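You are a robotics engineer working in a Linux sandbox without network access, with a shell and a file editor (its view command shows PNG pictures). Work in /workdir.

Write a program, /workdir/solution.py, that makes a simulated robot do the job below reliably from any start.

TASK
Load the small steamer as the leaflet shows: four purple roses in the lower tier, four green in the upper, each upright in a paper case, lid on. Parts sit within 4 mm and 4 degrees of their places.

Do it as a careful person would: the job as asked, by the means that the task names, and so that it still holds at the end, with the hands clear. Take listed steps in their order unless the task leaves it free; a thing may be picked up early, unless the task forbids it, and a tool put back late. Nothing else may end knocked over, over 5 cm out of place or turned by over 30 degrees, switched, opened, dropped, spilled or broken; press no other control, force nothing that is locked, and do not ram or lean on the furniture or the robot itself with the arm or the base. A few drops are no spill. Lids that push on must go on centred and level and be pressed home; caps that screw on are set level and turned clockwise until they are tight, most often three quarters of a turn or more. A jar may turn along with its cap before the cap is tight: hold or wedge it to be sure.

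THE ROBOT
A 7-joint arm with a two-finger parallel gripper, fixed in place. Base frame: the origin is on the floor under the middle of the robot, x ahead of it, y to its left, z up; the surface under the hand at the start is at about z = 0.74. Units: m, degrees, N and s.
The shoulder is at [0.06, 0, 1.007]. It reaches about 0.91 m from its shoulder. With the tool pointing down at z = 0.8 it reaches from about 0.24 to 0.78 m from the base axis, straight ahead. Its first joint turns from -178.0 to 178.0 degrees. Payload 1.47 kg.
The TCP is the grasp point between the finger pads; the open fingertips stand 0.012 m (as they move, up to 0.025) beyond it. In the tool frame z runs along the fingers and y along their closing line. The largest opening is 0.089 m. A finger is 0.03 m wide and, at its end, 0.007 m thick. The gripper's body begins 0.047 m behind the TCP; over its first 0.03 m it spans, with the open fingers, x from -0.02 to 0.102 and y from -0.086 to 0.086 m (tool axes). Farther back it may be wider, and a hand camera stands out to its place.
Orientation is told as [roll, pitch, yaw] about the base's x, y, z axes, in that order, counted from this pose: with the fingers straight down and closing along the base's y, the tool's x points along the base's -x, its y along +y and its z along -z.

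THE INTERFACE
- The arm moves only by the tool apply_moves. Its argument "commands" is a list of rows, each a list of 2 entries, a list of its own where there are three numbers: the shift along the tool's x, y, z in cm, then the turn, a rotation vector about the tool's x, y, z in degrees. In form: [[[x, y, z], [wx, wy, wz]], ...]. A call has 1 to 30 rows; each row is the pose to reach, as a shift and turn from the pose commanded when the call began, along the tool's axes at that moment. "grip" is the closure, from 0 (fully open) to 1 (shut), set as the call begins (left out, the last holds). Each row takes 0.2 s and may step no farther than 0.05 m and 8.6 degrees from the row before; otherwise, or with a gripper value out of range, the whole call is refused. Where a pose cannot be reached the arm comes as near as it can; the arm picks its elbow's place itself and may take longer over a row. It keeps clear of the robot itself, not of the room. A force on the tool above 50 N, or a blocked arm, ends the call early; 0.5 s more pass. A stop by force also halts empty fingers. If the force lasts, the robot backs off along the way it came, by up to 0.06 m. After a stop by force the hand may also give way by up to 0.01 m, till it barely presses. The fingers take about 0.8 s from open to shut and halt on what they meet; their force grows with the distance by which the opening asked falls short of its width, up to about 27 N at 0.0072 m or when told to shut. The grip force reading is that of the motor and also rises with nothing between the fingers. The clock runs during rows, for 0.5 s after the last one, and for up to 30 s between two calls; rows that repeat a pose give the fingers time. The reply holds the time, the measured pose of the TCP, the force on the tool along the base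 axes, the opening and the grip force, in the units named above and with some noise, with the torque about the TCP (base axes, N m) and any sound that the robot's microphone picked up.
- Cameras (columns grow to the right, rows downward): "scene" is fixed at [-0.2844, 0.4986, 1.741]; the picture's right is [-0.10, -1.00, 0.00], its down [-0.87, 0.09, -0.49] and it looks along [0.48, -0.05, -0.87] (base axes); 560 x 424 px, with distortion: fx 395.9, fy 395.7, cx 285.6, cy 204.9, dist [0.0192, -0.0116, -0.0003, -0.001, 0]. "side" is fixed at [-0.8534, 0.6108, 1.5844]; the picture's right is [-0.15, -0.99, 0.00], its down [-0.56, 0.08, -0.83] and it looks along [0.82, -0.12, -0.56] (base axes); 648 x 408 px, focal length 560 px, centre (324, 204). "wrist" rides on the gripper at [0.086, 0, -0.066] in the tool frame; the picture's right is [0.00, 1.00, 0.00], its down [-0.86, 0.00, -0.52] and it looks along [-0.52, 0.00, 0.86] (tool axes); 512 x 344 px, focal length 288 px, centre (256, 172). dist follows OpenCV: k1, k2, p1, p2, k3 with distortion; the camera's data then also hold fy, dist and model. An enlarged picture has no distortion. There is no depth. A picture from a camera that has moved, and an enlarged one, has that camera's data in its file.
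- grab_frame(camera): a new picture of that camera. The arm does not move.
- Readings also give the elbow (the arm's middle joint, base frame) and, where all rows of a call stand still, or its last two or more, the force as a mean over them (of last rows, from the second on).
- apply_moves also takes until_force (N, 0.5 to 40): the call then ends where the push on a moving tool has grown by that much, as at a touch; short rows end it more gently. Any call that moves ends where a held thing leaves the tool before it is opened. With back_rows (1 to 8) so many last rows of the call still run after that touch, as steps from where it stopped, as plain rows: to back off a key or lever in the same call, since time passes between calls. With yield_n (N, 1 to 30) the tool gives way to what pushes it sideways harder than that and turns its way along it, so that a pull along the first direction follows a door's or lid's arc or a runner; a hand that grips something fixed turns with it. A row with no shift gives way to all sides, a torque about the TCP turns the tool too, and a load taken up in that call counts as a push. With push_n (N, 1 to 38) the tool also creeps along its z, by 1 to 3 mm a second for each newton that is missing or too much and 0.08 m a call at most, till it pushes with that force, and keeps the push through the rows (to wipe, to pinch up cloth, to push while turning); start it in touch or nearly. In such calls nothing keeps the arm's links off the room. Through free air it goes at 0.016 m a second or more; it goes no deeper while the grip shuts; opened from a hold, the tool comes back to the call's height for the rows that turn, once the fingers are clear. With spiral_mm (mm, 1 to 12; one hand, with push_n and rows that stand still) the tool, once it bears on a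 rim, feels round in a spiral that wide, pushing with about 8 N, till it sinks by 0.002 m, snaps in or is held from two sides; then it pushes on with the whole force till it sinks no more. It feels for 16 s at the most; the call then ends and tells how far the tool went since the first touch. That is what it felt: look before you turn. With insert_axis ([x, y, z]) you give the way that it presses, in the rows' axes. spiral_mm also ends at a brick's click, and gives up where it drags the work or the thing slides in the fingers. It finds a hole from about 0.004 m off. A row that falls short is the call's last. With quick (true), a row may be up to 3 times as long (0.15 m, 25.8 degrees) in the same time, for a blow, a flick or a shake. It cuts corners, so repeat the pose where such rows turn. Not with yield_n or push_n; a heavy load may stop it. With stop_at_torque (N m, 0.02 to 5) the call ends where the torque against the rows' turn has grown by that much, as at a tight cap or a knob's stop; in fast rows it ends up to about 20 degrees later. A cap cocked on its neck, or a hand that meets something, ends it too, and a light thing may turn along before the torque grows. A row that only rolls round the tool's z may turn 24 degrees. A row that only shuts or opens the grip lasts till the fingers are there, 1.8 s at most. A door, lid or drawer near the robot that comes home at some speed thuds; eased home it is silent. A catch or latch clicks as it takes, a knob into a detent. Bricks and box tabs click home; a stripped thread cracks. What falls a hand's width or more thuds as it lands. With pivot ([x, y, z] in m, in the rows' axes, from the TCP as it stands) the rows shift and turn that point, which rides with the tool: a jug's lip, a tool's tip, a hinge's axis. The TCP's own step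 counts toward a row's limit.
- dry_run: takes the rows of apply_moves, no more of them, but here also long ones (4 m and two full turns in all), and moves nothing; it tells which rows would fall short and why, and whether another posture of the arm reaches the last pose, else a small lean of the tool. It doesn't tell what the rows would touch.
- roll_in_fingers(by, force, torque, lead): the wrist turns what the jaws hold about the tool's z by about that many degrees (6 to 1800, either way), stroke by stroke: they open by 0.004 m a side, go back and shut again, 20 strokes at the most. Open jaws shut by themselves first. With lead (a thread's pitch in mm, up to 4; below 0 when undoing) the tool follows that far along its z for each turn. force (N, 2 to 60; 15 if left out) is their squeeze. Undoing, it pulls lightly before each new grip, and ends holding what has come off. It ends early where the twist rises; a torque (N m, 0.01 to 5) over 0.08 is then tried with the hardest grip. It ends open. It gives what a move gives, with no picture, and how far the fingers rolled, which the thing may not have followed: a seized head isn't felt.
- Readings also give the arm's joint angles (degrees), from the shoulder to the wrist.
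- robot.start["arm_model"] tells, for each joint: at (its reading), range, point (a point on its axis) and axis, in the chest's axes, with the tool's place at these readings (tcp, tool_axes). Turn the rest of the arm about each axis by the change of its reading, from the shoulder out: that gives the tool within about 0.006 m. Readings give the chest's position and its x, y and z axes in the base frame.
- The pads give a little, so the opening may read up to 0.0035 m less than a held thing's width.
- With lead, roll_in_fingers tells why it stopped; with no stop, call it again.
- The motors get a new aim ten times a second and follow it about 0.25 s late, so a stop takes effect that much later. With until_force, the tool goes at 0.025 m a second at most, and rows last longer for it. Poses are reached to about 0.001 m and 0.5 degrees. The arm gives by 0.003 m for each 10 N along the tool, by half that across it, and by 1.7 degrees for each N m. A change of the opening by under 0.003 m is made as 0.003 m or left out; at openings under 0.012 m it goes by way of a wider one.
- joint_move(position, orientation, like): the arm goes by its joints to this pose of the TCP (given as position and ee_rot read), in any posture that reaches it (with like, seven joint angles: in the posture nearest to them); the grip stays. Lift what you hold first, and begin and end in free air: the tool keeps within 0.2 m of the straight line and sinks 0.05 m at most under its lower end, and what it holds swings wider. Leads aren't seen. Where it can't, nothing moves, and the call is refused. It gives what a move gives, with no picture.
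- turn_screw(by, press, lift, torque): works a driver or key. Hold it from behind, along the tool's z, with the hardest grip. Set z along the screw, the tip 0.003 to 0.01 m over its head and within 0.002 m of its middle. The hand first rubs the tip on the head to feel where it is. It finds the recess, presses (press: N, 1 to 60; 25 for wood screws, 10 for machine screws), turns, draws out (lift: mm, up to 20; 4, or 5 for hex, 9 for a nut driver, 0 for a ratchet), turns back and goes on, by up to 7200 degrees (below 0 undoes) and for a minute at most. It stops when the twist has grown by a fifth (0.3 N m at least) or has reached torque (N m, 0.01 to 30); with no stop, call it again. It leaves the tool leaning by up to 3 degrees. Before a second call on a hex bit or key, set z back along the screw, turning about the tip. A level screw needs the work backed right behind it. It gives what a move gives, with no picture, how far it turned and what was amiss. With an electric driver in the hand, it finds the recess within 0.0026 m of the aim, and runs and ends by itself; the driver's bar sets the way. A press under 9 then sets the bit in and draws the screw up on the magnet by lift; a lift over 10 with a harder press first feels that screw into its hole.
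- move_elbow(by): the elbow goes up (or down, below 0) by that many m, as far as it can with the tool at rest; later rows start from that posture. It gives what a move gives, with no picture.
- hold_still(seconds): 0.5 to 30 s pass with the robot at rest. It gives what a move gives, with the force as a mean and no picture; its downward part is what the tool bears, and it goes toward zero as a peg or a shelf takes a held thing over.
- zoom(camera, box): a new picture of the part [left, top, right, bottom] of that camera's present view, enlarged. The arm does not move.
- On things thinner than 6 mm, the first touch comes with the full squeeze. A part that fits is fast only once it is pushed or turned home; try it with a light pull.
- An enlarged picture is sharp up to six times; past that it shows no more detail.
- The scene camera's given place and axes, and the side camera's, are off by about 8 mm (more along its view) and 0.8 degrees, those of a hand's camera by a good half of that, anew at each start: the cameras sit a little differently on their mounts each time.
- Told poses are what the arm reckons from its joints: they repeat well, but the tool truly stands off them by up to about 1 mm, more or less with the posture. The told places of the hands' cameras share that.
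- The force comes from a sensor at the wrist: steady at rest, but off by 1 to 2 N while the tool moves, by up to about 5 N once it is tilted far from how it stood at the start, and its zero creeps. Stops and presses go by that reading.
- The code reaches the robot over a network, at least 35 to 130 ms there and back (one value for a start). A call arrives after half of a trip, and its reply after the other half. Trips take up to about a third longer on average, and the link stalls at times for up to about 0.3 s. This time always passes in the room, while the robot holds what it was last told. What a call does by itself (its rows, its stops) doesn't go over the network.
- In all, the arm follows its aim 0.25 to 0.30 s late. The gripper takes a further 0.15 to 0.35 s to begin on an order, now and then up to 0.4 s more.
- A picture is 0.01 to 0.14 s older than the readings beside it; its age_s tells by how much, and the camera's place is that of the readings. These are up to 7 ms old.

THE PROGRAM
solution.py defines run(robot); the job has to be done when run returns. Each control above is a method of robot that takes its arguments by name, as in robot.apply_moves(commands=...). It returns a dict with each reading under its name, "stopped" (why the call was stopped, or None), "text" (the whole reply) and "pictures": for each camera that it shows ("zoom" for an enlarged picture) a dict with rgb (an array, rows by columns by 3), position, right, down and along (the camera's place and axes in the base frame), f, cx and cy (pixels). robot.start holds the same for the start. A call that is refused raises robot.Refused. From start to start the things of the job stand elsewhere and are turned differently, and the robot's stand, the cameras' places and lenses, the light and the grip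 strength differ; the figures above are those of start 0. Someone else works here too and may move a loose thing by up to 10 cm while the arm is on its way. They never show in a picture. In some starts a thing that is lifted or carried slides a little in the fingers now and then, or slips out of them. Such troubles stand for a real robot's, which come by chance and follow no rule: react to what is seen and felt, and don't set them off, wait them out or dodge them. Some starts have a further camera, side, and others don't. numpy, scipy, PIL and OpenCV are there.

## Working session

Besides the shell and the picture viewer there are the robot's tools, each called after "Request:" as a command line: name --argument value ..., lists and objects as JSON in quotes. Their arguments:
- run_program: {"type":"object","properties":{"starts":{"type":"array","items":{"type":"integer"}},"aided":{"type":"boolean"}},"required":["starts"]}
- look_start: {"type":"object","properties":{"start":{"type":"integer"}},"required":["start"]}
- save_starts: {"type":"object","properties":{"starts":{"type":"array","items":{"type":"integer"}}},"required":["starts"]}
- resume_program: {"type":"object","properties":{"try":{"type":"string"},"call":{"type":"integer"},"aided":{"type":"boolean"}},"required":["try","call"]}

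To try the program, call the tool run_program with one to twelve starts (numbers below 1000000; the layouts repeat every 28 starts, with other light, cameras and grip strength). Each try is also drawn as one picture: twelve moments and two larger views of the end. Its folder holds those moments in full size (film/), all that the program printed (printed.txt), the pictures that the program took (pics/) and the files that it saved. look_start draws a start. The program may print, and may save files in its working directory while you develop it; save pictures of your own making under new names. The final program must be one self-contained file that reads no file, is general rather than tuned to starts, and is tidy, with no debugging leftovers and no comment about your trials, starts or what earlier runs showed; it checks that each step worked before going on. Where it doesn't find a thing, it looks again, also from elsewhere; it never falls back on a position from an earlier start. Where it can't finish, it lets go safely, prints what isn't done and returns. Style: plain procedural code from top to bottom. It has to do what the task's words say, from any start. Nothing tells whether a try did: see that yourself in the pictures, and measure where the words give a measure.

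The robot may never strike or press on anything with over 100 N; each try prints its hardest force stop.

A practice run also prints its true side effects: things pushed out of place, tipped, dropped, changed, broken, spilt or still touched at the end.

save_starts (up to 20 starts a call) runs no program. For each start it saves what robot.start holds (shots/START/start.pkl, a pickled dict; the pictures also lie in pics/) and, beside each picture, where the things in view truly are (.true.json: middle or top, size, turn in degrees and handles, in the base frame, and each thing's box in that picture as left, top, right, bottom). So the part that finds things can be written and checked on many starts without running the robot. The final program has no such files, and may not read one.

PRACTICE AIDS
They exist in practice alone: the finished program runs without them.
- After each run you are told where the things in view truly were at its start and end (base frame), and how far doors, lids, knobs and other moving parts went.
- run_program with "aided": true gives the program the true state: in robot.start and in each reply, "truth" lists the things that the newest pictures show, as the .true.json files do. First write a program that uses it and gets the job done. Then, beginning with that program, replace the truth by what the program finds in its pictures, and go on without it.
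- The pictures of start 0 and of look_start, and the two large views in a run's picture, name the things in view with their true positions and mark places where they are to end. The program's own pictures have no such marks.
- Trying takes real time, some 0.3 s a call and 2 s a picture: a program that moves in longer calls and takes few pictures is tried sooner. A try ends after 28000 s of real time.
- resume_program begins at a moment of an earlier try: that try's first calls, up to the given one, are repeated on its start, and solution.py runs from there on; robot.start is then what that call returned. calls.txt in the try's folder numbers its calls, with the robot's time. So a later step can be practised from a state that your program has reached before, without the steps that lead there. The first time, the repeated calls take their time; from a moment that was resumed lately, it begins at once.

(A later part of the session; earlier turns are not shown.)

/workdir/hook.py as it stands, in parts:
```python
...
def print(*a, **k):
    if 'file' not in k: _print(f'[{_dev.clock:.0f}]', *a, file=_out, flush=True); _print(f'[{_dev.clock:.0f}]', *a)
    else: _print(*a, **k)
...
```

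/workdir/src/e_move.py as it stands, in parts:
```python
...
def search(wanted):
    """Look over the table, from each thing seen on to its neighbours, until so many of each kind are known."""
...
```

```bash
cd /workdir; ls runs/025_start26 | grep -v view; for s in 19 21 24 25 8; do echo == $s; grep -B4 "Setback" runs/025_start$s/log.txt | cut -c1-300 | sed 's/ q \[[^]]*\]//; s/err \[[^]]*\]//; s/the commanded pose is now the measured one//; s/fill\/do_next_chore\///' | cut -c1-190 | grep -v VIEW | tail -40; done
```

```text
calls.txt
film
film.png
log.txt
pics
printed.txt
solution.py
== 19
[338] bring/take_round/grasp/lower/move 3 p [ 48. -54.] [532. 770.]  0.3 gap 0.068 0.2 F [0.3, -0.1, -0.1]  
[339] bring/take_round/grasp/set_gap 1 p [ 48. -54.] [532. 770.]  0.0 gap 0.0521 0.0 F [0.3, -0.2, 0.0]  
[341] bring/take_round/move 7 p [ 48. -54.] [532. 799.]  0.0 gap 0.0521 0.0 F [0.3, -0.1, -0.1]  
[341] Setback: the paper case is not in the hand
--
[364] bring/take_round/grasp/lower/move 3 p [ 40. -43.] [583. 770.]  0.2 gap 0.068 0.0 F [0.2, 0.0, -0.1]  
[366] bring/take_round/grasp/set_gap 1 p [ 40. -43.] [583. 770.]  0.0 gap 0.0521 9.4 F [0.2, -0.1, 0.2]  
[367] bring/take_round/move 7 p [ 40. -43.] [583. 785.]  0.0 gap 0.0515 0.1 F [0.3, -0.1, -0.1] stopped in row 4: the held thing left the tool;  
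[367] Setback: the paper case is not in the hand
--
[391] bring/take_round/move 7 p [ 40. -43.] [582. 778.]  0.0 gap 0.0608 0.9 F [0.3, 0.0, 0.0] stopped in row 3: the held thing left the tool;  
[393] bring/take_round/move 6 p [ 40. -43.] [582. 799.]  0.0 gap 0.0524 1.4 F [0.0, -0.2, -0.4]  
hand 0.39 [ 3.34 -1.03] 15
[393] Setback: the paper case has slid in the fingers
== 21
[577] bring/take_round/grasp/lower/move 3 p [ 65. -97.] [445. 769.]  0.4 gap 0.0677 0.1 F [0.1, -0.7, 0.1]  
[578] bring/take_round/grasp/set_gap 1 p [ 65. -97.] [445. 770.]  0.1 gap 0.0529 9.0 F [-0.2, -0.5, 0.1]  
[579] bring/take_round/move 7 p [ 65. -97.] [445. 798.]  0.2 gap 0.052 0.0 F [-0.2, -1.0, -0.3] stopped in row 6: the held thing left the tool;  
[579] Setback: the paper case is not in the hand
--
[603] bring/take_round/grasp/lower/move 3 p [ 65. -97.] [446. 769.]  0.3 gap 0.068 0.1 F [-0.2, -0.5, 0.0]  
[604] bring/take_round/grasp/set_gap 1 p [ 65. -97.] [446. 769.]  0.4 gap 0.0524 10.1 F [0.0, -0.9, 0.3]  
[606] bring/take_round/move 7 p [ 65. -97.] [446. 799.]  0.1 gap 0.0512 0.1 F [0.2, -0.6, 0.2] stopped in row 6: the held thing left the tool;  
[606] Setback: the paper case is not in the hand
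--
[882] bring/take_round/move 7 p [2. 0.] [405. 790.]  0.1 gap 0.0381 0.0 F [-0.7, -0.8, 0.0] stopped in row 4: the held thing left the tool;  
[884] bring/take_round/move 5 p [2. 0.] [405. 803.]  0.0 gap 0.0381 0.1 F [-0.4, -0.7, 0.1]  
[884] Setback: the green rose is not in the hand
--
[898] move_to_table/take_round/travel/move 4 p [ 45. -30.] [637. 946.]  0.2 gap 0.0541 0.1 F [-0.5, -0.7, 0.4]  
[900] move_to_table/take_round/grasp/lower/move 6 p [ 45. -30.] [638. 906.]  0.3 gap 0.0541 0.6 F [-1.0, -0.6, 3.0]  
[902] move_to_table/take_round/grasp/lower/move 3 p [ 45. -30.] [638. 905.]  0.5 gap 0.0541 0.5 F [-0.8, -0.8, 1.6] stopped in row 3: the force on the tool changed by as much as was asked; t
[902] Setback: the green rose does not fit between the fingers
== 24
[491] bring/set_round/travel/rise/move 12 p [ 39. -67.] [453. 919.]  0.0 gap 0.0384 1.1 F [-0.2, 0.2, -1.5]  
[494] bring/set_round/travel/move 15 p [ 51. -18.] [591. 918.]  0.4 gap 0.0384 1.1 F [0.2, 0.3, -0.8]  
hand 0.46 [6.19 2.15] 10
[494] Setback: the purple rose has slid in the fingers
--
inside c0.62 [-1.   0.1] p0.70 [-0.8 -1.7] | c0.73 [ 0.1 -2. ] p0.71 [0.8 0.4] | c0.66 [-0.7 -0.4] p0.63 [-0.1  0.7] | c0.78 [0.4 0.3] 7
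[517] bring/take_round/travel/move 11 p [38.  0.] [455. 898.]  0.4 gap 0.0544 0.1 F [0.3, 0.7, -0.1]  
[519] bring/take_round/travel/move 7 p [38.  0.] [455. 818.]  0.3 gap 0.0544 0.1 F [0.1, 0.3, -0.3]  
[519] Setback: the purple rose has moved
--
hand 0.56 [ 1.14 -0.65] 10
[797] bring/set_round/travel/rise/move 15 p [ -2. -36.] [526. 981.]  0.0 gap 0.0379 0.1 F [0.3, 0.6, -0.7] stopped in row 15: the held thing left the tool;  
[797] Setback: the green rose is not in the hand
== 25
hand 0.67 [0.24 0.68] 15
[555] bring/set_round/travel/rise/move 15 p [ 59. -67.] [473. 978.]  0.0 gap 0.0547 6.4 F [-0.3, -0.4, -0.6]  
[559] bring/set_round/travel/move 19 p [ 37. -37.] [670. 977.]  0.5 gap 0.0515 0.0 F [-0.4, -0.2, -0.4] stopped in row 17: the held thing left the tool;  
[559] Setback: the paper case is not in the hand
--
hand 0.58 [1.11 0.05] 10
[787] bring/set_round/travel/rise/move 15 p [-2. -0.] [718. 872.]  0.1 gap 0.0376 0.1 F [-0.4, -0.3, -0.6] stopped in row 7: the held thing left the tool;  
[787] Setback: the green rose is not in the hand
--
[996] cover/stack_on/take_square/grasp/lower/move 6 p [40.  5.] [426. 820.]  0.2 gap 0.0499 0.1 F [-0.2, -0.5, 0.0]  
[997] cover/stack_on/take_square/grasp/lower/move 3 p [40.  5.] [425. 817.]  0.3 gap 0.0499 0.1 F [-0.2, -0.8, 0.2]  
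[999] cover/stack_on/take_square/grasp/set_gap 1 p [40.  5.] [425. 817.]  0.4 gap 0.0301 25.6 F [0.0, -1.3, 0.5]  
[1001] cover/stack_on/take_square/move 7 p [40.  5.] [426. 847.]  0.1 gap 0.0 21.0 F [-0.2, -0.5, -0.1] stopped in row 7: the held thing left the tool;  
[1001] Setback: the lid is not in the hand
== 8
[437] bring/take_round/grasp/set_gap 1 p [14.  0.] [470. 774.]  0.1 gap 0.0387 1.6 F [-1.3, 0.5, 0.5] stopped in row 1: the held thing left the tool;  
[439] bring/take_round/move 7 p [14.  0.] [470. 804.]  0.0 gap 0.0387 2.0 F [-1.2, 0.4, -0.3]  
hand 0.34 [12.    0.05] 0
[439] Setback: the purple rose has slid in the fingers
--
[472] bring/take_round/grasp/set_gap 1 p [14. -0.] [471. 773.]  0.0 gap 0.0387 1.5 F [-1.4, 0.3, 0.4]  
[474] bring/take_round/move 7 p [14. -0.] [470. 804.]  0.0 gap 0.0385 1.3 F [-1.2, 0.2, -0.4]  
hand 0.46 [12.    1.31] 0
[474] Setback: the purple rose has slid in the fingers
--
[506] bring/take_round/grasp/set_gap 1 p [13.  0.] [470. 773.]  0.0 gap 0.0385 2.4 F [-1.2, 0.4, 0.4]  
[508] bring/take_round/move 7 p [13.  0.] [471. 802.]  0.1 gap 0.0381 1.9 F [-1.3, 0.4, -0.8]  
hand 0.37 [12.   1.1] 0
[508] Setback: the purple rose has slid in the fingers
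--
[546] bring/set_round/travel/rise/move 12 p [13. -0.] [471. 919.]  0.0 gap 0.0387 1.7 F [-1.5, 0.6, -0.7]  
[551] bring/set_round/travel/move 21 p [43. -0.] [674. 920.]  0.1 gap 0.0387 1.1 F [-1.5, 0.5, -0.7]  
hand 0.38 [12.    0.13] 0
[551] Setback: the purple rose has slid in the fingers
[554] recover/put_down/travel/move 21 p [21. -9.] [526. 918.]  12.0 gap 0.0381 0.1 F [-1.3, 0.6, -0.1] stopped in row 14: the held thing left the tool;  
[554] Setback: the purple rose is not in the hand
--
[930] bring/set_round/travel/rise/move 15 p [23. 18.] [394. 981.]  0.0 gap 0.0387 1.3 F [-1.6, 0.2, -0.1]  
[935] bring/set_round/travel/move 20 p [43.  0.] [674. 982.]  0.4 gap 0.0387 1.9 F [-1.5, -0.1, 0.0]  
hand 0.33 [12.   -0.22] 0
[935] Setback: the green rose has slid in the fingers
--
[973] bring/set_round/travel/rise/move 15 p [23. 18.] [395. 981.]  0.0 gap 0.0385 0.4 F [-1.5, 0.1, -0.3]  
[978] bring/set_round/travel/move 20 p [43. -0.] [675. 980.]  0.3 gap 0.0385 1.3 F [-1.6, -0.2, -0.1]  
hand 0.36 [3.26 0.28] 0
[978] Setback: the green rose has slid in the fingers
--
[1013] bring/take_round/move 6 p [23. 18.] [395. 803.]  0.0 gap 0.0385 1.1 F [-1.7, 0.0, 0.1]  
hand 0.47 [ 7.62 -0.46] 0
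[1013] Setback: the green rose has slid in the fingers
```

View /workdir/runs/025_start19/film.png

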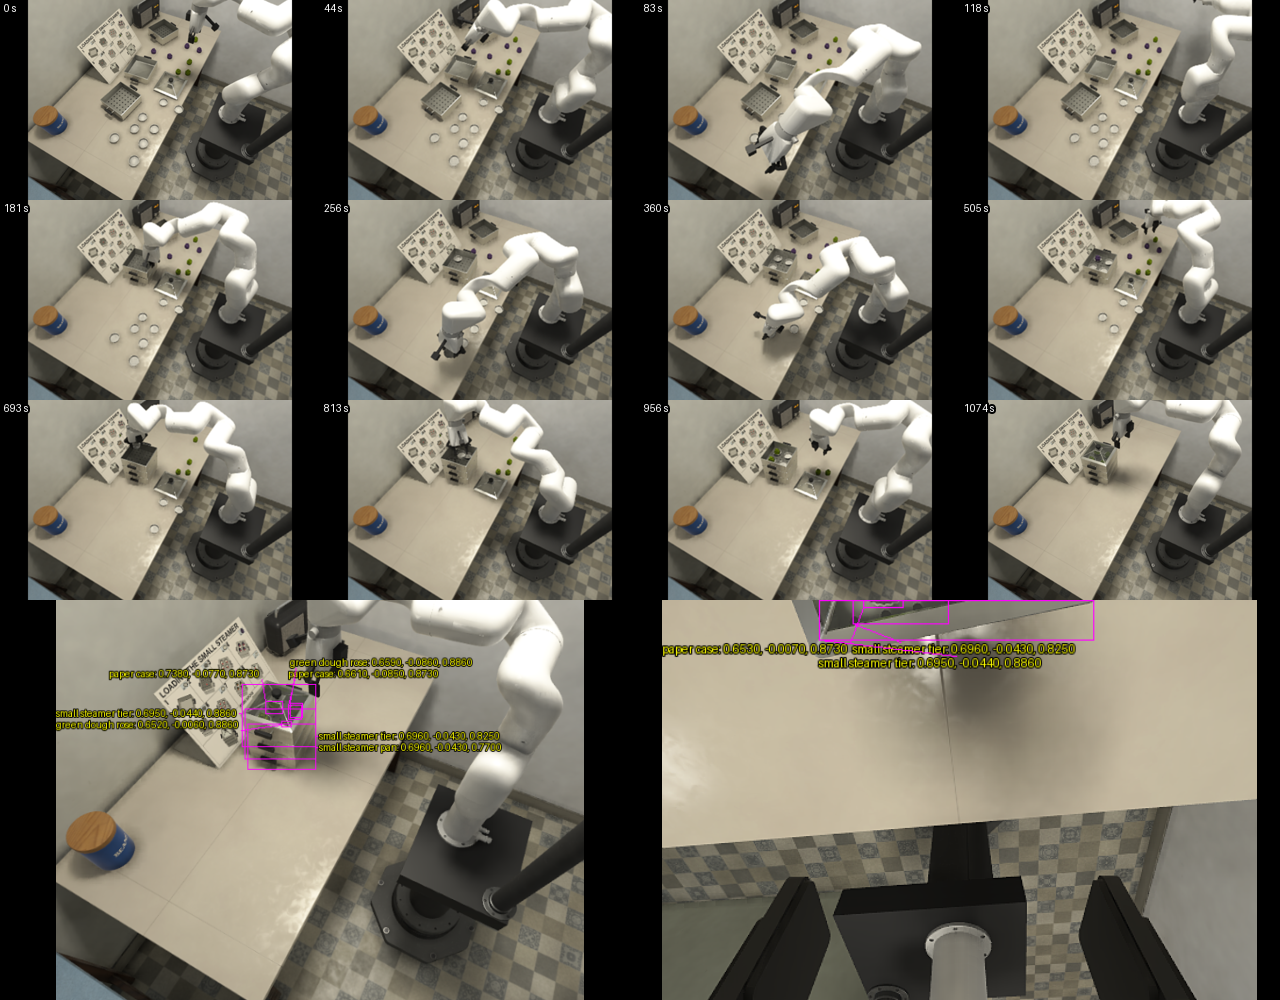

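```bash
cd /workdir && cat > grips.py <<'E'
import sys,re,glob
for d in sorted(sum((glob.glob(a) for a in sys.argv[1:]),[])):
    L=open(d+'/log.txt').read().split('\n'); print(d)
    for i,l in enumerate(L):
        if 'take_round/grasp/set_gap' in l:
            out=[]
            for m in L[i:i+16]:
                g=re.search(r'gap ([\d.]+) ([\d.]+) F',m)
                if 'release' in m: break
                if g: out.append(f"{float(g[1])*1000:.1f}/{g[2]}"+('!' if 'left the' in m else ''))
                if m.startswith('hand'): out.append('h'+re.sub(r'\s+',' ',m[4:]))
                if 'Setback' in m: out.append(m.split('Setback:')[1][-22:]); break
            s=' '.join(out)
            if '!' in s or 'the' in s or float(out[0].split('/')[1].rstrip('!'))>(8.5 if out[0]>'45' else 3) or out[0]<'45': print(' ',l.split()[0],s[:170])
E
python grips.py 'runs/025*'
```

```text
runs/025_start19
  [339] 52.1/0.0 52.1/0.0 ase is not in the hand
  [366] 52.1/9.4 51.5/0.1! ase is not in the hand
  [390] 51.5/24.3 60.8/0.9! 52.4/1.4 h 0.39 [ 3.34 -1.03] 15 as slid in the fingers
  [430] 52.9/0.7! 52.9/2.4 h 0.58 [ 0.81 -0.57] 15 52.9/2.0 52.9/2.7 h 0.74 [-0.02 -0.22] 15 52.9/2.6 52.9/2.2 52.9/2.1
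  [475] 38.9/2.0 38.9/2.0 h 0.51 [ 1.24 -1.11] 10 38.9/1.3 38.9/1.5 h 0.48 [ 1.73 -0.75] 10 38.9/1.7 38.9/0.9 38.9/0.9 38.9/0.9
  [513] 38.4/1.5 38.4/1.2 h 0.54 [ 0.93 -0.48] 10 38.4/1.5 38.4/1.2 h 0.6 [ 0.54 -1.35] 10 38.4/1.8 38.4/1.4 38.4/1.6
  [551] 38.1/2.0 38.1/1.0 h 0.51 [0.32 0.52] 10 38.1/1.2 38.1/1.1 h 0.51 [0.37 0.63] 10 38.1/1.2 38.1/1.1 38.1/0.8
  [592] 38.9/2.5 38.9/1.6 h 0.51 [-0.31 0.75] 10 38.9/1.5 38.9/1.5 h 0.48 [-0.41 -0.17] 10 38.9/1.6 38.9/1.8 38.9/1.9
  [757] 51.5/25.1 60.8/0.1! 52.9/2.2 h 0.52 [ 0.35 -0.29] 15 52.9/2.3 52.9/2.7 h 0.68 [ 0.78 -0.15] 15 52.9/2.5 52.9/1.9 52.4/2.4
  [849] 38.4/2.1 38.4/1.1 h 0.52 [1.15 0.14] 10 38.4/0.9 38.4/1.3 h 0.53 [ 0.18 -0.16] 10 38.4/1.9 38.4/1.6 38.4/1.5
  [906] 38.4/1.1 38.4/1.3 h 0.61 [ 0.65 -1.54] 10 38.4/0.7 38.4/1.2 h 0.57 [ 1.3 -1.37] 10 38.4/1.1 38.4/0.9 38.4/1.2
  [965] 38.9/1.3 38.9/1.7 h 0.63 [ 1.15 -0.1 ] 15 38.9/1.3 38.9/1.0 h 0.58 [ 2.17 -0.57] 15 38.9/1.6 38.9/1.7 38.9/1.2
  [1000] 38.4/1.2 38.4/1.4 h 0.42 [ 1.53 -1.01] 0 38.4/1.1 38.4/1.2 h 0.4 [ 0.2 -0.84] 0 38.4/1.3 38.4/1.0 38.4/1.1
runs/025_start21
  [133] 54.7/9.5 54.7/9.2 h 0.65 [ 0.68 -0.29] 15 54.7/10.2 54.7/9.8 h 0.79 [0.93 0.04] 15 54.7/9.4 54.7/9.6 54.7/9.0
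  [253] 54.7/8.6 54.7/8.5 h 0.65 [-0.02 -0.05] 15 54.7/7.8 54.7/9.3 54.7/8.3 h 0.79 [-0.72 -0.12] 15 54.7/8.3 54.7/8.5 54.7/8.2 54.7/8.8
  [299] 38.8/2.8 38.8/1.5 h 0.51 [2.06 0.05] 5 38.8/1.5 38.8/0.8 h 0.55 [2.06 0.04] 5 38.8/1.8 38.8/1.0 38.8/1.6
  [335] 38.4/2.1 38.4/1.6 h 0.51 [ 0.54 -0.3 ] 10 38.4/1.8 38.4/1.6 h 0.48 [ 0.92 -0.75] 10 38.4/1.9 38.4/2.2 38.4/1.4
  [372] 38.8/2.0 38.4/1.1 h 0.57 [ 1.42 -0.35] 10 38.4/1.1 38.4/1.4 h 0.51 [ 1.53 -0.95] 10 38.4/1.4 38.4/1.2 38.4/1.4 38.4/1.2
  [407] 38.4/1.4 38.4/1.8 h 0.49 [0.42 0.16] 0 38.4/2.2 38.4/1.0! 38.1/1.7 h 0.54 [ 1.93 -0.08] 0 38.1/1.2 38.1/1.0 38.1/1.1
  [540] 54.4/9.2 54.4/9.0 h 0.65 [-0.01 -0.06] 20 54.4/8.4 54.4/8.8 h 0.8 [ 0.28 -0.27] 20 54.4/9.2 54.4/8.6 54.4/8.5
  [578] 52.9/9.0 52.0/0.0! ase is not in the hand
  [604] 52.4/10.1 51.2/0.1! ase is not in the hand
  [674] 52.9/6.7 52.0/24.8! 51.7/23.8 h 0.62 [ 0.48 -0.16] 15 51.7/23.6 51.7/24.0 51.7/23.4 h 0.69 [-0.2 -0.11] 15 51.7/24.4 51.7/24.2 51.7/23.8
  [726] 38.4/2.3 38.4/1.5 h 0.55 [ 1.84 -0.79] 10 38.4/1.0 38.4/1.2 h 0.53 [ 1.96 -1.45] 10 38.4/1.3 38.4/1.7 38.4/1.3
  [768] 38.4/1.8 38.4/1.0 h 0.56 [0.24 0.6 ] 10 38.4/1.0 38.4/1.5 h 0.59 [0.8 0.13] 10 38.4/0.8 38.4/1.1 38.4/1.2 38.4/1.5
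  [846] 38.8/1.6 38.4/1.1 h 0.54 [-0.12 -0.34] 10 38.4/1.8 38.4/1.4 h 0.49 [ 0.02 -0.39] 10 38.4/1.4 38.4/1.7 38.4/1.6
  [881] 38.1/5.8 38.1/0.0! 38.1/0.1 ose is not in the hand
  [942] 38.1/1.4 38.1/1.0 h 0.42 [-0.09 -0.73] 0 38.1/0.5 38.1/1.7 h 0.4 [ 2.67 -1.34] 0 38.1/0.5 38.1/1.0 38.1/0.1
runs/025_start24
  [332] 38.4/1.9 38.4/1.4 h 0.61 [1.07 0.36] 10 38.4/1.6 38.4/1.1 h 0.61 [2.38 0.6 ] 10 38.4/1.1 38.4/1.6 38.4/1.6 38.4/1.4
  [390] 38.9/1.7 38.9/1.5 h 0.55 [ 0.24 -0.89] 10 38.9/1.4 38.9/1.1 h 0.54 [ 0.59 -0.43] 10 38.9/1.5 38.9/1.2 38.9/1.6
  [450] 38.9/2.0 38.9/1.5 h 0.62 [ 0.83 -0.96] 10 38.9/0.9 38.9/1.3 h 0.56 [ 0.59 -0.59] 10 38.9/1.7 38.9/1.5 38.9/1.0
  [486] 38.9/1.9 38.4/1.2 h 0.51 [ 0.52 -0.39] 10 38.4/1.1 38.4/1.1 h 0.46 [6.19 2.15] 10 as slid in the fingers
  [538] 38.9/2.6 38.9/1.2 h 0.45 [ 0.35 -0.87] 0 38.9/1.3 38.9/1.8 h 0.49 [-0.15 -0.91] 0 38.9/1.4 38.9/1.1 38.9/1.1
  [792] 38.9/1.6 38.9/1.8 h 0.56 [ 1.14 -0.65] 10 37.9/0.1! ose is not in the hand
  [822] 38.4/1.8 38.4/1.3 h 0.54 [ 0.57 -0.38] 10 38.4/1.5 38.4/1.6 h 0.58 [ 0.82 -0.18] 10 38.4/1.7 38.4/1.3 38.4/1.6
  [863] 38.4/1.2! 38.4/1.5 h 0.58 [-0.28 -0.46] 10 38.4/1.5 38.4/1.5 h 0.55 [ 0.18 -0.09] 10 38.4/1.0 38.4/1.2 38.4/1.6
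  [902] 38.9/1.6 38.9/2.1 h 0.62 [0.71 0.58] 10 38.9/1.4 38.9/1.6 38.9/1.4 h 0.48 [1.01 0.37] 10 38.9/1.4 38.9/1.6 38.9/1.5
  [947] 38.9/1.8 38.9/2.2 h 0.45 [ 1.43 -0.92] 0 38.9/1.3 38.9/1.4 h 0.47 [ 0.75 -1.48] 0 38.9/1.7 38.4/1.2 38.4/1.0
runs/025_start25
  [215] 61.1/1.1! 52.8/2.5 h 0.57 [ 1.31 -0.14] 15 52.8/2.2 52.8/3.0 h 0.84 [1.14 0. ] 15 52.8/2.3 52.8/2.5 52.8/3.4
  [351] 38.7/1.7 38.7/1.6 h 0.52 [-0.63 0.71] 10 38.7/1.7 38.7/1.8 h 0.52 [-0.44 0.97] 10 38.7/1.6 38.7/1.5 38.7/1.4
  [391] 38.7/2.0 38.4/1.2 h 0.58 [0.13 0.06] 15 38.4/1.9 38.4/1.2 h 0.58 [ 0.42 -0.33] 15 38.4/1.6 38.4/1.0 38.4/1.9
  [427] 38.7/1.6! 38.7/1.6 h 0.56 [1.01 0.69] 10 38.7/1.8 38.7/1.1 h 0.55 [1.07 0.93] 10 38.7/1.4 38.7/1.0 38.7/1.8
  [463] 38.7/2.3 38.7/1.6 h 0.56 [0.51 0.19] 10 38.7/1.9 38.4/2.0 h 0.57 [1.82 0.33] 10 38.4/1.6 38.4/1.9 38.4/1.5
  [549] 54.7/6.4 54.7/6.2 h 0.67 [0.24 0.68] 15 54.7/6.4 51.5/0.0! ase is not in the hand
  [783] 38.4/2.5 38.4/1.4 h 0.58 [1.11 0.05] 10 37.6/0.1! ose is not in the hand
  [811] 38.4/1.5 38.4/1.1 h 0.53 [ 0.9 -0.51] 10 38.4/1.1 38.4/0.3 h 0.51 [ 1.02 -0.42] 10 38.4/1.4 38.4/1.0 38.4/1.0
  [848] 39.2/1.8 38.7/1.7 h 0.71 [0.5 0.46] 32 38.7/1.1 38.7/1.3 h 0.69 [0.34 0.22] 32 38.7/0.7 38.7/1.5 38.7/1.2 38.7/1.2
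  [885] 38.4/1.7 38.4/0.8 h 0.48 [-0.54 1.02] 10 38.4/1.1 38.4/1.1 h 0.5 [0.01 0.46] 10 38.4/0.8 38.4/1.0 38.4/1.2
  [954] 38.7/2.2 38.7/1.6 h 0.57 [0.06 0.03] 15 38.7/1.5 38.7/1.0 h 0.56 [-0.1 0.35] 15 38.7/1.4 38.7/0.9 38.7/1.3 38.7/1.1
runs/025_start26
  [138] 59.3/2.1! 52.8/1.9 h 0.56 [ 2.08 -0.18] 15 52.8/2.1 52.8/1.9 h 0.72 [ 1.25 -0.16] 15 52.8/2.0 52.8/1.9 52.8/1.8
  [302] 38.4/1.8 38.4/1.7 h 0.52 [1.63 0.5 ] 20 38.4/1.2 38.4/1.4 h 0.53 [2.15 0.46] 20 38.4/1.1 38.4/1.8 38.4/1.3
  [334] 52.4/26.3 52.4/27.0 h 0.46 [1.84 0.29] 10 52.4/25.7 52.4/26.4 52.4/26.4 52.4/25.9
  [412] 38.8/1.8 38.8/1.0 h 0.5 [0.05 0.01] 10 38.8/1.1 38.8/1.8 h 0.47 [ 0.08 -0.36] 10 38.8/1.6 38.8/1.3 38.8/1.6
runs/025_start8
  [134] 52.8/10.2 53.2/3.7 h 0.55 [ 0.59 -1.4 ] 32 53.2/3.9 53.2/3.5 h 0.66 [ 0.18 -0.98] 32 53.2/3.8 53.2/3.8 53.2/3.8 52.8/3.7
  [304] 38.7/1.9 38.5/1.4 h 0.61 [ 0.89 -1.68] 20 38.5/1.3 38.5/1.3 h 0.56 [ 0.21 -1.43] 20 38.5/1.3 38.5/1.4 38.5/1.3
  [364] 38.5/1.9 38.5/2.0 h 0.61 [ 1.01 -1. ] 20 38.5/1.6 38.5/1.9 h 0.58 [ 0.76 -1.43] 20 38.5/1.6 38.5/1.5 38.5/1.4
  [401] 38.5/1.5 38.5/1.9 h 0.41 [ 1.15 -1.53] 10 38.5/1.6 38.5/1.4 h 0.51 [ 0.85 -1.5 ] 10 38.5/1.5 38.5/1.2 38.5/1.7
  [437] 38.7/1.6! 38.7/2.0 h 0.34 [12. 0.05] 0 as slid in the fingers
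  [472] 38.7/1.5 38.5/1.3 h 0.46 [12. 1.31] 0 as slid in the fingers
  [506] 38.5/2.4 38.1/1.9 h 0.37 [12. 1.1] 0 as slid in the fingers
  [541] 38.7/1.6 38.7/1.9 h 0.39 [ 1.05 -1.19] 0 38.7/1.7 38.7/1.1 h 0.38 [12. 0.13] 0 as slid in the fingers
  [573] 38.5/1.6 38.5/1.5 h 0.5 [ 0.3 -0.97] 10 38.5/1.1 38.5/1.0 h 0.52 [-0.31 -0.09] 10 38.5/1.4 38.5/1.5 38.5/1.8
  [814] 38.7/1.9 38.7/1.8 h 0.61 [ 0.1 -1.42] 20 38.7/1.5 38.7/1.8 h 0.55 [ 0. -0.7] 20 38.7/1.7 38.7/1.9 38.7/1.7
  [851] 38.7/1.6 38.7/1.5 h 0.5 [-0.08 0.43] 20 38.7/1.3 38.7/1.2 h 0.53 [ 0.03 -0.29] 20 38.7/1.0 38.7/1.4 38.7/1.0
  [888] 38.5/1.3 38.5/1.8 h 0.52 [ 1.44 -0.16] 10 38.5/2.0 38.5/1.9 h 0.51 [ 1.43 -0.08] 10 38.5/1.6 38.5/1.0 38.5/1.3
  [924] 38.7/2.0 38.7/1.7 h 0.35 [ 2.04 -1.19] 0 38.7/1.3 38.7/1.9 h 0.33 [12. -0.22] 0 as slid in the fingers
  [968] 38.5/1.7 38.5/1.1 h 0.44 [ 2.31 -1.33] 0 38.5/0.4 38.5/1.3 h 0.36 [3.26 0.28] 0 as slid in the fingers
  [1010] 37.2/9.8 38.7/0.9! 38.5/1.1 h 0.47 [ 7.62 -0.46] 0 as slid in the fingers
  [1048] 38.5/1.4 38.5/1.4 h 0.4 [-0.14 -1.26] 0 38.5/1.6 38.5/1.0 h 0.37 [-0.15 -1.27] 0 38.5/1.0 38.5/1.0 38.5/1.5
```

```bash
cd /workdir; ls; wc -l src/*.py; cat src/a_head.py src/b_see.py
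```

```text
__pycache__
build.sh
crops.py
dev.py
ed.py
exp.py
geo.py
geo2.py
geo3.py
grips.py
hook.py
lay.py
leaf.py
lib0.py
m3.pk
mont.py
pics
runs
short.py
shots
show.py
sm.py
solution.py
src
start0
t1.py
t2.py
t3.py
t4.py
t5.py
t6.py
t7.py
t8.py
t9.py
tile.py
tri.py
v
  143 src/a_head.py
  191 src/b_see.py
  161 src/c_sq.py
  103 src/d_plan.py
  235 src/e_move.py
  425 src/f_job.py
 1258 total
"""Load the small steamer: tier, cases, purple roses, tier, cases, green roses, lid.

Everything is found with the wrist camera. Poses are 4 x 4 matrices in the base frame; the pose of a
thing has its origin under its middle and, for the steamer's parts, its x along the handles' line.
"""
from functools import lru_cache
from itertools import product
from types import SimpleNamespace

import cv2
import numpy as np
from scipy.ndimage import map_coordinates, maximum_filter
from scipy.optimize import least_squares
from scipy.spatial.transform import Rotation

TABLE = 0.74
SHOULDER = np.array([0.06, 0.0, 1.007])
UP = np.array([0.0, 0.0, 1.0])
FLIP = np.diag([1.0, -1, -1, 1])
REACH = 0.640
CAMERA_PLACE, CAMERA_AXIS = np.array([0.086, 0, -0.066]), np.array([-0.516, 0, 0.857])

# Sizes of the things, m.
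HEIGHT = {"pan": 0.060, "tier": 0.072, "lid": 0.071, "case": 0.017, "purple": 0.036, "green": 0.036}
WIDTH = {"case": 0.054, "purple": 0.042, "green": 0.042}
WALL_IN, WALL_OUT = 0.0825, 0.0857
NESTING = 0.0105
FLOOR, HOLE_LEVEL, CASE_FLOOR = 0.015, 0.013, 0.003
HOLES = np.array([[0.024 * i, 0.024 * j, HOLE_LEVEL] for i, j in product(range(-3, 4), repeat=2)])
SLOT = 0.0398
RIM_RADIUS, RIM_HEIGHT = 0.0267, 0.0145
ROSE_MIDDLE, ROSE_EYE = 0.015, 0.0335
KNOB = 0.064

# The least score at which a case's rim or a rose's spiral counts as seen.
MATCH = 0.33

# Openings of the fingers, m: going round a thing, holding it, and letting it go.
OPEN, SNUG = 0.089, 0.062
WIDE = {"case": 0.068, "purple": 0.054, "green": 0.054}
CLOSED = {"case": 0.0515, "purple": 0.038, "green": 0.038, "tier": 0.0, "lid": 0.0}
LOOSE = {"case": 0.059, "purple": 0.048, "green": 0.048, "tier": 0.04, "lid": 0.05}

NAMES = {"pan": "pan", "tier": "tier", "lid": "lid", "case": "paper case", "purple": "purple rose", "green": "green rose"}
ALL_THINGS = {"pan": 1, "tier": 2, "lid": 1, "case": 8, "purple": 4, "green": 4}

state = SimpleNamespace()


class Trouble(Exception):
    """A step did not go as planned."""


# ---------------------------------------------------------------- geometry

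def pose(position, yaw=0.0):
    matrix = np.eye(4)
    cos, sin = np.cos(np.radians(yaw)), np.sin(np.radians(yaw))
    matrix[:2, :2] = [[cos, -sin], [sin, cos]]
    matrix[:3, 3] = position
    return matrix


def turn(degrees):
    """The pose that turns by a rotation vector."""
    matrix = np.eye(4)
    matrix[:3, :3] = Rotation.from_rotvec(degrees, degrees=True).as_matrix()
    return matrix


def shifted(matrix, by):
    return pose(by) @ matrix


def between(first, second):
    """The second pose as seen from the first."""
    return np.linalg.inv(first) @ second


def carry_points(matrix, points):
    return np.asarray(points) @ matrix[:3, :3].T + matrix[:3, 3]


def yaw_of(matrix):
    return np.degrees(np.arctan2(matrix[1, 0] - matrix[0, 1], matrix[0, 0] + matrix[1, 1]))


def slant_of(matrix):
    return np.degrees(np.arccos(min(1.0, abs(matrix[2, 2]))))


def apart(first, second):
    """The level distance between two poses."""
    return np.linalg.norm(first[:2, 3] - second[:2, 3])


def deviation(first, second):
    """How far a corner of the steamer's parts moves, at the most, from one pose to the other."""
    corners = outline_of("tier")
    return np.linalg.norm(carry_points(first, corners) - carry_points(second, corners), axis=1).max()


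def wrap(angle, period=360):
    return (angle + period / 2) % period - period / 2


def bearing(point):
    return np.degrees(np.arctan2(point[1], point[0] - SHOULDER[0]))


def radius(point):
    return np.linalg.norm(point[:2] - SHOULDER[:2])


def polar(angle, distance, z):
    angle = np.radians(angle)
    return np.array([SHOULDER[0] + distance * np.cos(angle), distance * np.sin(angle), z])


def hand_pose(position, heading, tilt=0.0):
    """The camera's side of the hand points along heading, and the fingers lean that way by tilt."""
    return pose(position, heading) @ turn([0, -tilt, 0]) @ FLIP


def fingertip(gap):
    """How far the fingertips stand beyond the TCP."""
    return np.sqrt(0.055 ** 2 - (gap / 2 - 0.009) ** 2) - 0.030


def finger_boxes(gap):
    """The fingers as boxes (x, y and z ranges) in the tool frame."""
    tip = fingertip(gap)
    parts = [(0.015, 0.007, 0, 0.012), (0.015, 0.013, 0.012, 0.042),
             (0.016, 0.018, 0.042, 0.07), (0.007, 0.032, 0.054, 0.08)]
    return [((-half, half), (side * gap / 2, side * (gap / 2 + thick)), (tip - start, tip - end))
            for half, thick, start, end in parts for side in (1, -1)]


def outline_of(kind):
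    """The corners of a thing's foot, in its own frame."""
    half = WIDTH.get(kind, 0.174) / 2
    return np.array(list(product((half, -half), (half, -half), [0])))


# ---------------------------------------------------------------- pictures

def make_view(picture, tool, gap):
    camera = pose(picture["position"])
    camera[:3, :3] = np.transpose([picture["right"], picture["down"], picture["along"]])
    colour = np.log(np.asarray(picture["rgb"], np.float32) + 8)
    view = {"camera": camera, "f": picture["f"], "centre": np.array([picture["cx"], picture["cy"]]) - 0.5,
            "colour": colour, "grey": colour.mean(2), "tool": tool}
    free = np.ones(colour.shape[:2], np.uint8)
    for box in finger_boxes(gap):
        corners = project(view, carry_points(tool, list(product(*box))))
        cv2.fillConvexPoly(free, cv2.convexHull(corners.astype(np.int32)), 0)
    view["free"] = cv2.erode(free, np.ones((9, 9), np.uint8)).astype(np.float32)
    return view


def eye(view):
    return (view["camera"] @ state.mount)[:3, 3]


def project(view, points):
    local = carry_points(np.linalg.inv(view["camera"] @ state.mount), points)
    return view["centre"] + view["f"] * local[..., :2] / np.maximum(local[..., 2:], 1e-3)


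def aim_point(view, z):
    """Where the camera's axis meets the level z."""
    camera = view["camera"] @ state.mount
    return camera[:3, 3] + camera[:3, 2] * (z - camera[2, 3]) / camera[2, 2]


def sample(image, pixels):
    return map_coordinates(image, [pixels[..., 1], pixels[..., 0]], order=1)


def flatten(view, image, plane, half, step):
    """The image as it would look on the xy plane of a pose, with that pose's origin in the middle."""
    count = round(half / step)
    local = between(view["camera"] @ state.mount, plane @ pose([-count * step, -count * step, 0]))
    lens = np.array([[view["f"], 0, view["centre"][0]], [0, view["f"], view["centre"][1]], [0, 0, 1]])
    mapping = lens @ (local[:3, [0, 1, 3]] * [step, step, 1])
    border = cv2.BORDER_CONSTANT if image is view["free"] else cv2.BORDER_REPLICATE
    return cv2.warpPerspective(image, mapping, (2 * count + 1,) * 2,
                               flags=cv2.INTER_LINEAR | cv2.WARP_INVERSE_MAP, borderMode=border)


def peaks(score, step, spacing, least, most):
    """The best local maxima of a flattened score map, as (score, [x, y, 0]) about its middle."""
    size = round(spacing / step) | 1
    rows, columns = np.nonzero((score >= cv2.dilate(score, np.ones((size, size), np.uint8))) & (score > least))
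    middle = len(score) // 2
    return [(score[rows[k], columns[k]], np.array([columns[k] - middle, rows[k] - middle, 0]) * step)
            for k in np.argsort(-score[rows, columns])[:most]]


def summit(score):
    """The place (column, row) of a map's highest inner point, to a fraction of a pixel, about its middle."""
    row, column = np.array(np.unravel_index(score[1:-1, 1:-1].argmax(), np.array(score.shape) - 2)) + 1
    place = []
    for index, (before, at, after) in ((column, score[row, column - 1:column + 2]),
                                       (row, score[row - 1:row + 2, column])):
        bend = max(2 * at - before - after, 1e-9)
        place.append(index + np.clip((after - before) / 2 / bend, -1, 1) - len(score) // 2)
    return np.array(place), score[row, column]


def strongest(found, spacing):
    """Of detections that lie closer together than spacing, keep the best."""
    kept = []
    for thing in sorted(found, key=lambda thing: -thing["score"]):
        if all(apart(thing["pose"], other["pose"]) > spacing for other in kept):
            kept.append(thing)
    return kept


# ---------------------------------------------------------------- cases and roses

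def offsets(half, step):
    """The points of a square patch about its middle, as complex numbers."""
    grid = np.arange(-round(half / step), round(half / step) + 1) * step
    return grid + 1j * grid[:, None]


def correlate(image, kernel):
    return cv2.matchTemplate(image.astype(np.float32), kernel.astype(np.float32), cv2.TM_CCORR)


def circle_map(view, plane, half, step, inner, outer):
    """How well the edges round each point of the plane run in circles, between two radii."""
    spot = offsets(outer, step)
    half += spot.real.max()
    grey = cv2.GaussianBlur(flatten(view, view["grey"], plane, half, step), (0, 0), 0.8)
    slope = cv2.Sobel(grey, -1, 1, 0) / 8 + 1j * cv2.Sobel(grey, -1, 0, 1) / 8
    doubled = slope ** 2 / (abs(slope) ** 2 + 0.02 ** 2) * flatten(view, view["free"], plane, half, step)
    ring = (abs(spot) > inner) & (abs(spot) < outer)
    kernel = ring * np.exp(2j * np.angle(spot)) / ring.sum()
    return sum(correlate(part(doubled), part(kernel)) for part in (np.real, np.imag))


def rim_map(view, plane, half, step):
    """How much of a thin, bright ring as large as a case's rim runs round each point of the plane."""
    spot = offsets(0.03, step)
    half += spot.real.max()
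    grey = cv2.GaussianBlur(flatten(view, view["grey"], plane, half, step), (0, 0), 0.7)
    width = round(max(0.0035, 4 * np.linalg.norm(eye(view) - plane[:3, 3]) / view["f"]) / step) | 1
    lines = cv2.morphologyEx(grey, cv2.MORPH_TOPHAT, cv2.getStructuringElement(cv2.MORPH_ELLIPSE, (width, width)))
    ring = np.exp(-((abs(spot) - RIM_RADIUS) / 0.0009) ** 2)
    free = flatten(view, view["free"], plane, half, step)
    return correlate(np.clip(lines / 0.08, 0, 1) * free, ring) / np.maximum(correlate(free, ring), 0.6 * ring.sum())


def colour_map(view, kind, plane, half, step):
    """How much of a rose-sized patch round each point of the plane has the colour of that kind of rose."""
    if kind not in view:
        red, green, blue = np.moveaxis(cv2.GaussianBlur(view["colour"], (0, 0), 0.7) - state.white, 2, 0)
        if kind == "purple":
            strength = np.minimum(blue - green - 0.15, 2 * (red - green)) / 0.2
        else:
            strength = np.minimum(green - blue - 0.35, 4 * (green - red)) / 0.4
        view[kind] = np.clip(strength, 0, 1) * view["free"]
    spot = offsets(0.024, step)
    half += spot.real.max()
    patch = np.maximum(0.024 ** 2 - abs(spot) ** 2, 0)
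    image = flatten(view, view[kind], plane, half, step) * flatten(view, view["free"], plane, half, step)
    return correlate(image, patch / patch.sum())


def match_round(view, kind, guess, search):
    """The exact pose of an upright case (by its rim) or rose (by the eye of its spiral) near a guess."""
    step = 0.0005
    if kind == "case":
        scores = rim_map(view, guess @ pose(UP * RIM_HEIGHT), search, step)
    else:
        scores = circle_map(view, guess @ pose(UP * ROSE_EYE), search, step, 0.002, 0.009)
        scores *= colour_map(view, kind, guess @ pose(UP * ROSE_MIDDLE), search, step) > 0.5
    offset, score = summit(scores)
    return {"kind": kind, "pose": guess @ pose([*(offset * step), 0]), "score": score}


def match_case(view, guess, search):
    """Match a drawing of an empty case, as the camera would see it, near a guessed pose."""
    plane = guess @ pose(UP * RIM_HEIGHT)
    x, y, height = between(plane, pose(eye(view)))[:3, 3]
    step = max(0.0005, 0.7 * np.linalg.norm([x, y, height]) / view["f"])
    spot = offsets(0.04, step)
    scales = height / (height + np.linspace(0.0135, 0, 5))
    discs = [size * scale - abs(spot - (x + 1j * y) * (1 - scale))
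             for scale, size in zip(scales, np.linspace(0.022, 0.026, 5))]
    outline = np.max(discs, 0)
    drawing = 1.2 * ((discs[0] > 0) & (discs[-1] > 0)) - (outline > 0)
    drawing[abs(discs[-1]) < 0.0008] = 0.6
    mask = (outline > -0.005) & (flatten(view, view["free"], plane, 0.04, step) > 0.99)
    if mask.sum() < 0.6 * (outline > -0.005).sum():
        return {"kind": "case", "pose": guess, "score": 0.0}
    scores = cv2.matchTemplate(flatten(view, view["grey"], plane, 0.04 + search, step),
                               cv2.GaussianBlur(drawing.astype(np.float32), (0, 0), 1.0),
                               cv2.TM_CCOEFF_NORMED, mask=mask.astype(np.float32))
    offset, score = summit(np.nan_to_num(scores, posinf=0, neginf=0))
    return {"kind": "case", "pose": guess @ pose([*(offset * step), 0]), "score": score}


def find_round(view, kind):
    """All upright cases, or roses of one colour, that stand on the table."""
    step, half, guesses = 0.002, 0.4, []
    level = RIM_HEIGHT if kind == "case" else ROSE_MIDDLE
    plane = pose(aim_point(view, TABLE + level))
    if kind == "case":
        for roundness, spot in peaks(circle_map(view, plane, half, step, 0.0195, 0.0285), step, 0.05, 0.3, 14):
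            rough = match_case(view, match_case(view, plane @ pose(spot - UP * level), 0.015)["pose"], 0.005)
            if rough["score"] * roundness > 0.28:
                guesses.append(rough["pose"])
    else:
        for _, spot in peaks(colour_map(view, kind, plane, half, step), step, 0.05, 0.65, 14):
            guesses.append(plane @ pose(spot - UP * level))
    found = [match_round(view, kind, guess, 0.008) for guess in guesses]
    return strongest([thing for thing in found if thing["score"] > MATCH], 0.03)


def find_inside(view, tier):
    """The cases and roses in a tier. A rose whose spiral does not face up has a low score."""
    step, half, found = 0.0005, 0.064, []
    floor = tier @ pose(UP * FLOOR)
    for _, spot in peaks(rim_map(view, floor @ pose(UP * RIM_HEIGHT), half, step), step, 0.05, 0.42, 5):
        found.append(match_round(view, "case", floor @ pose(spot), 0.003))
    floor = floor @ pose(UP * CASE_FLOOR)
    for kind in ("purple", "green"):
        for _, spot in peaks(colour_map(view, kind, floor @ pose(UP * ROSE_MIDDLE), half, step), step, 0.05, 0.6, 5):
            found.append(match_round(view, kind, floor @ pose(spot), 0.008))
    return found
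```

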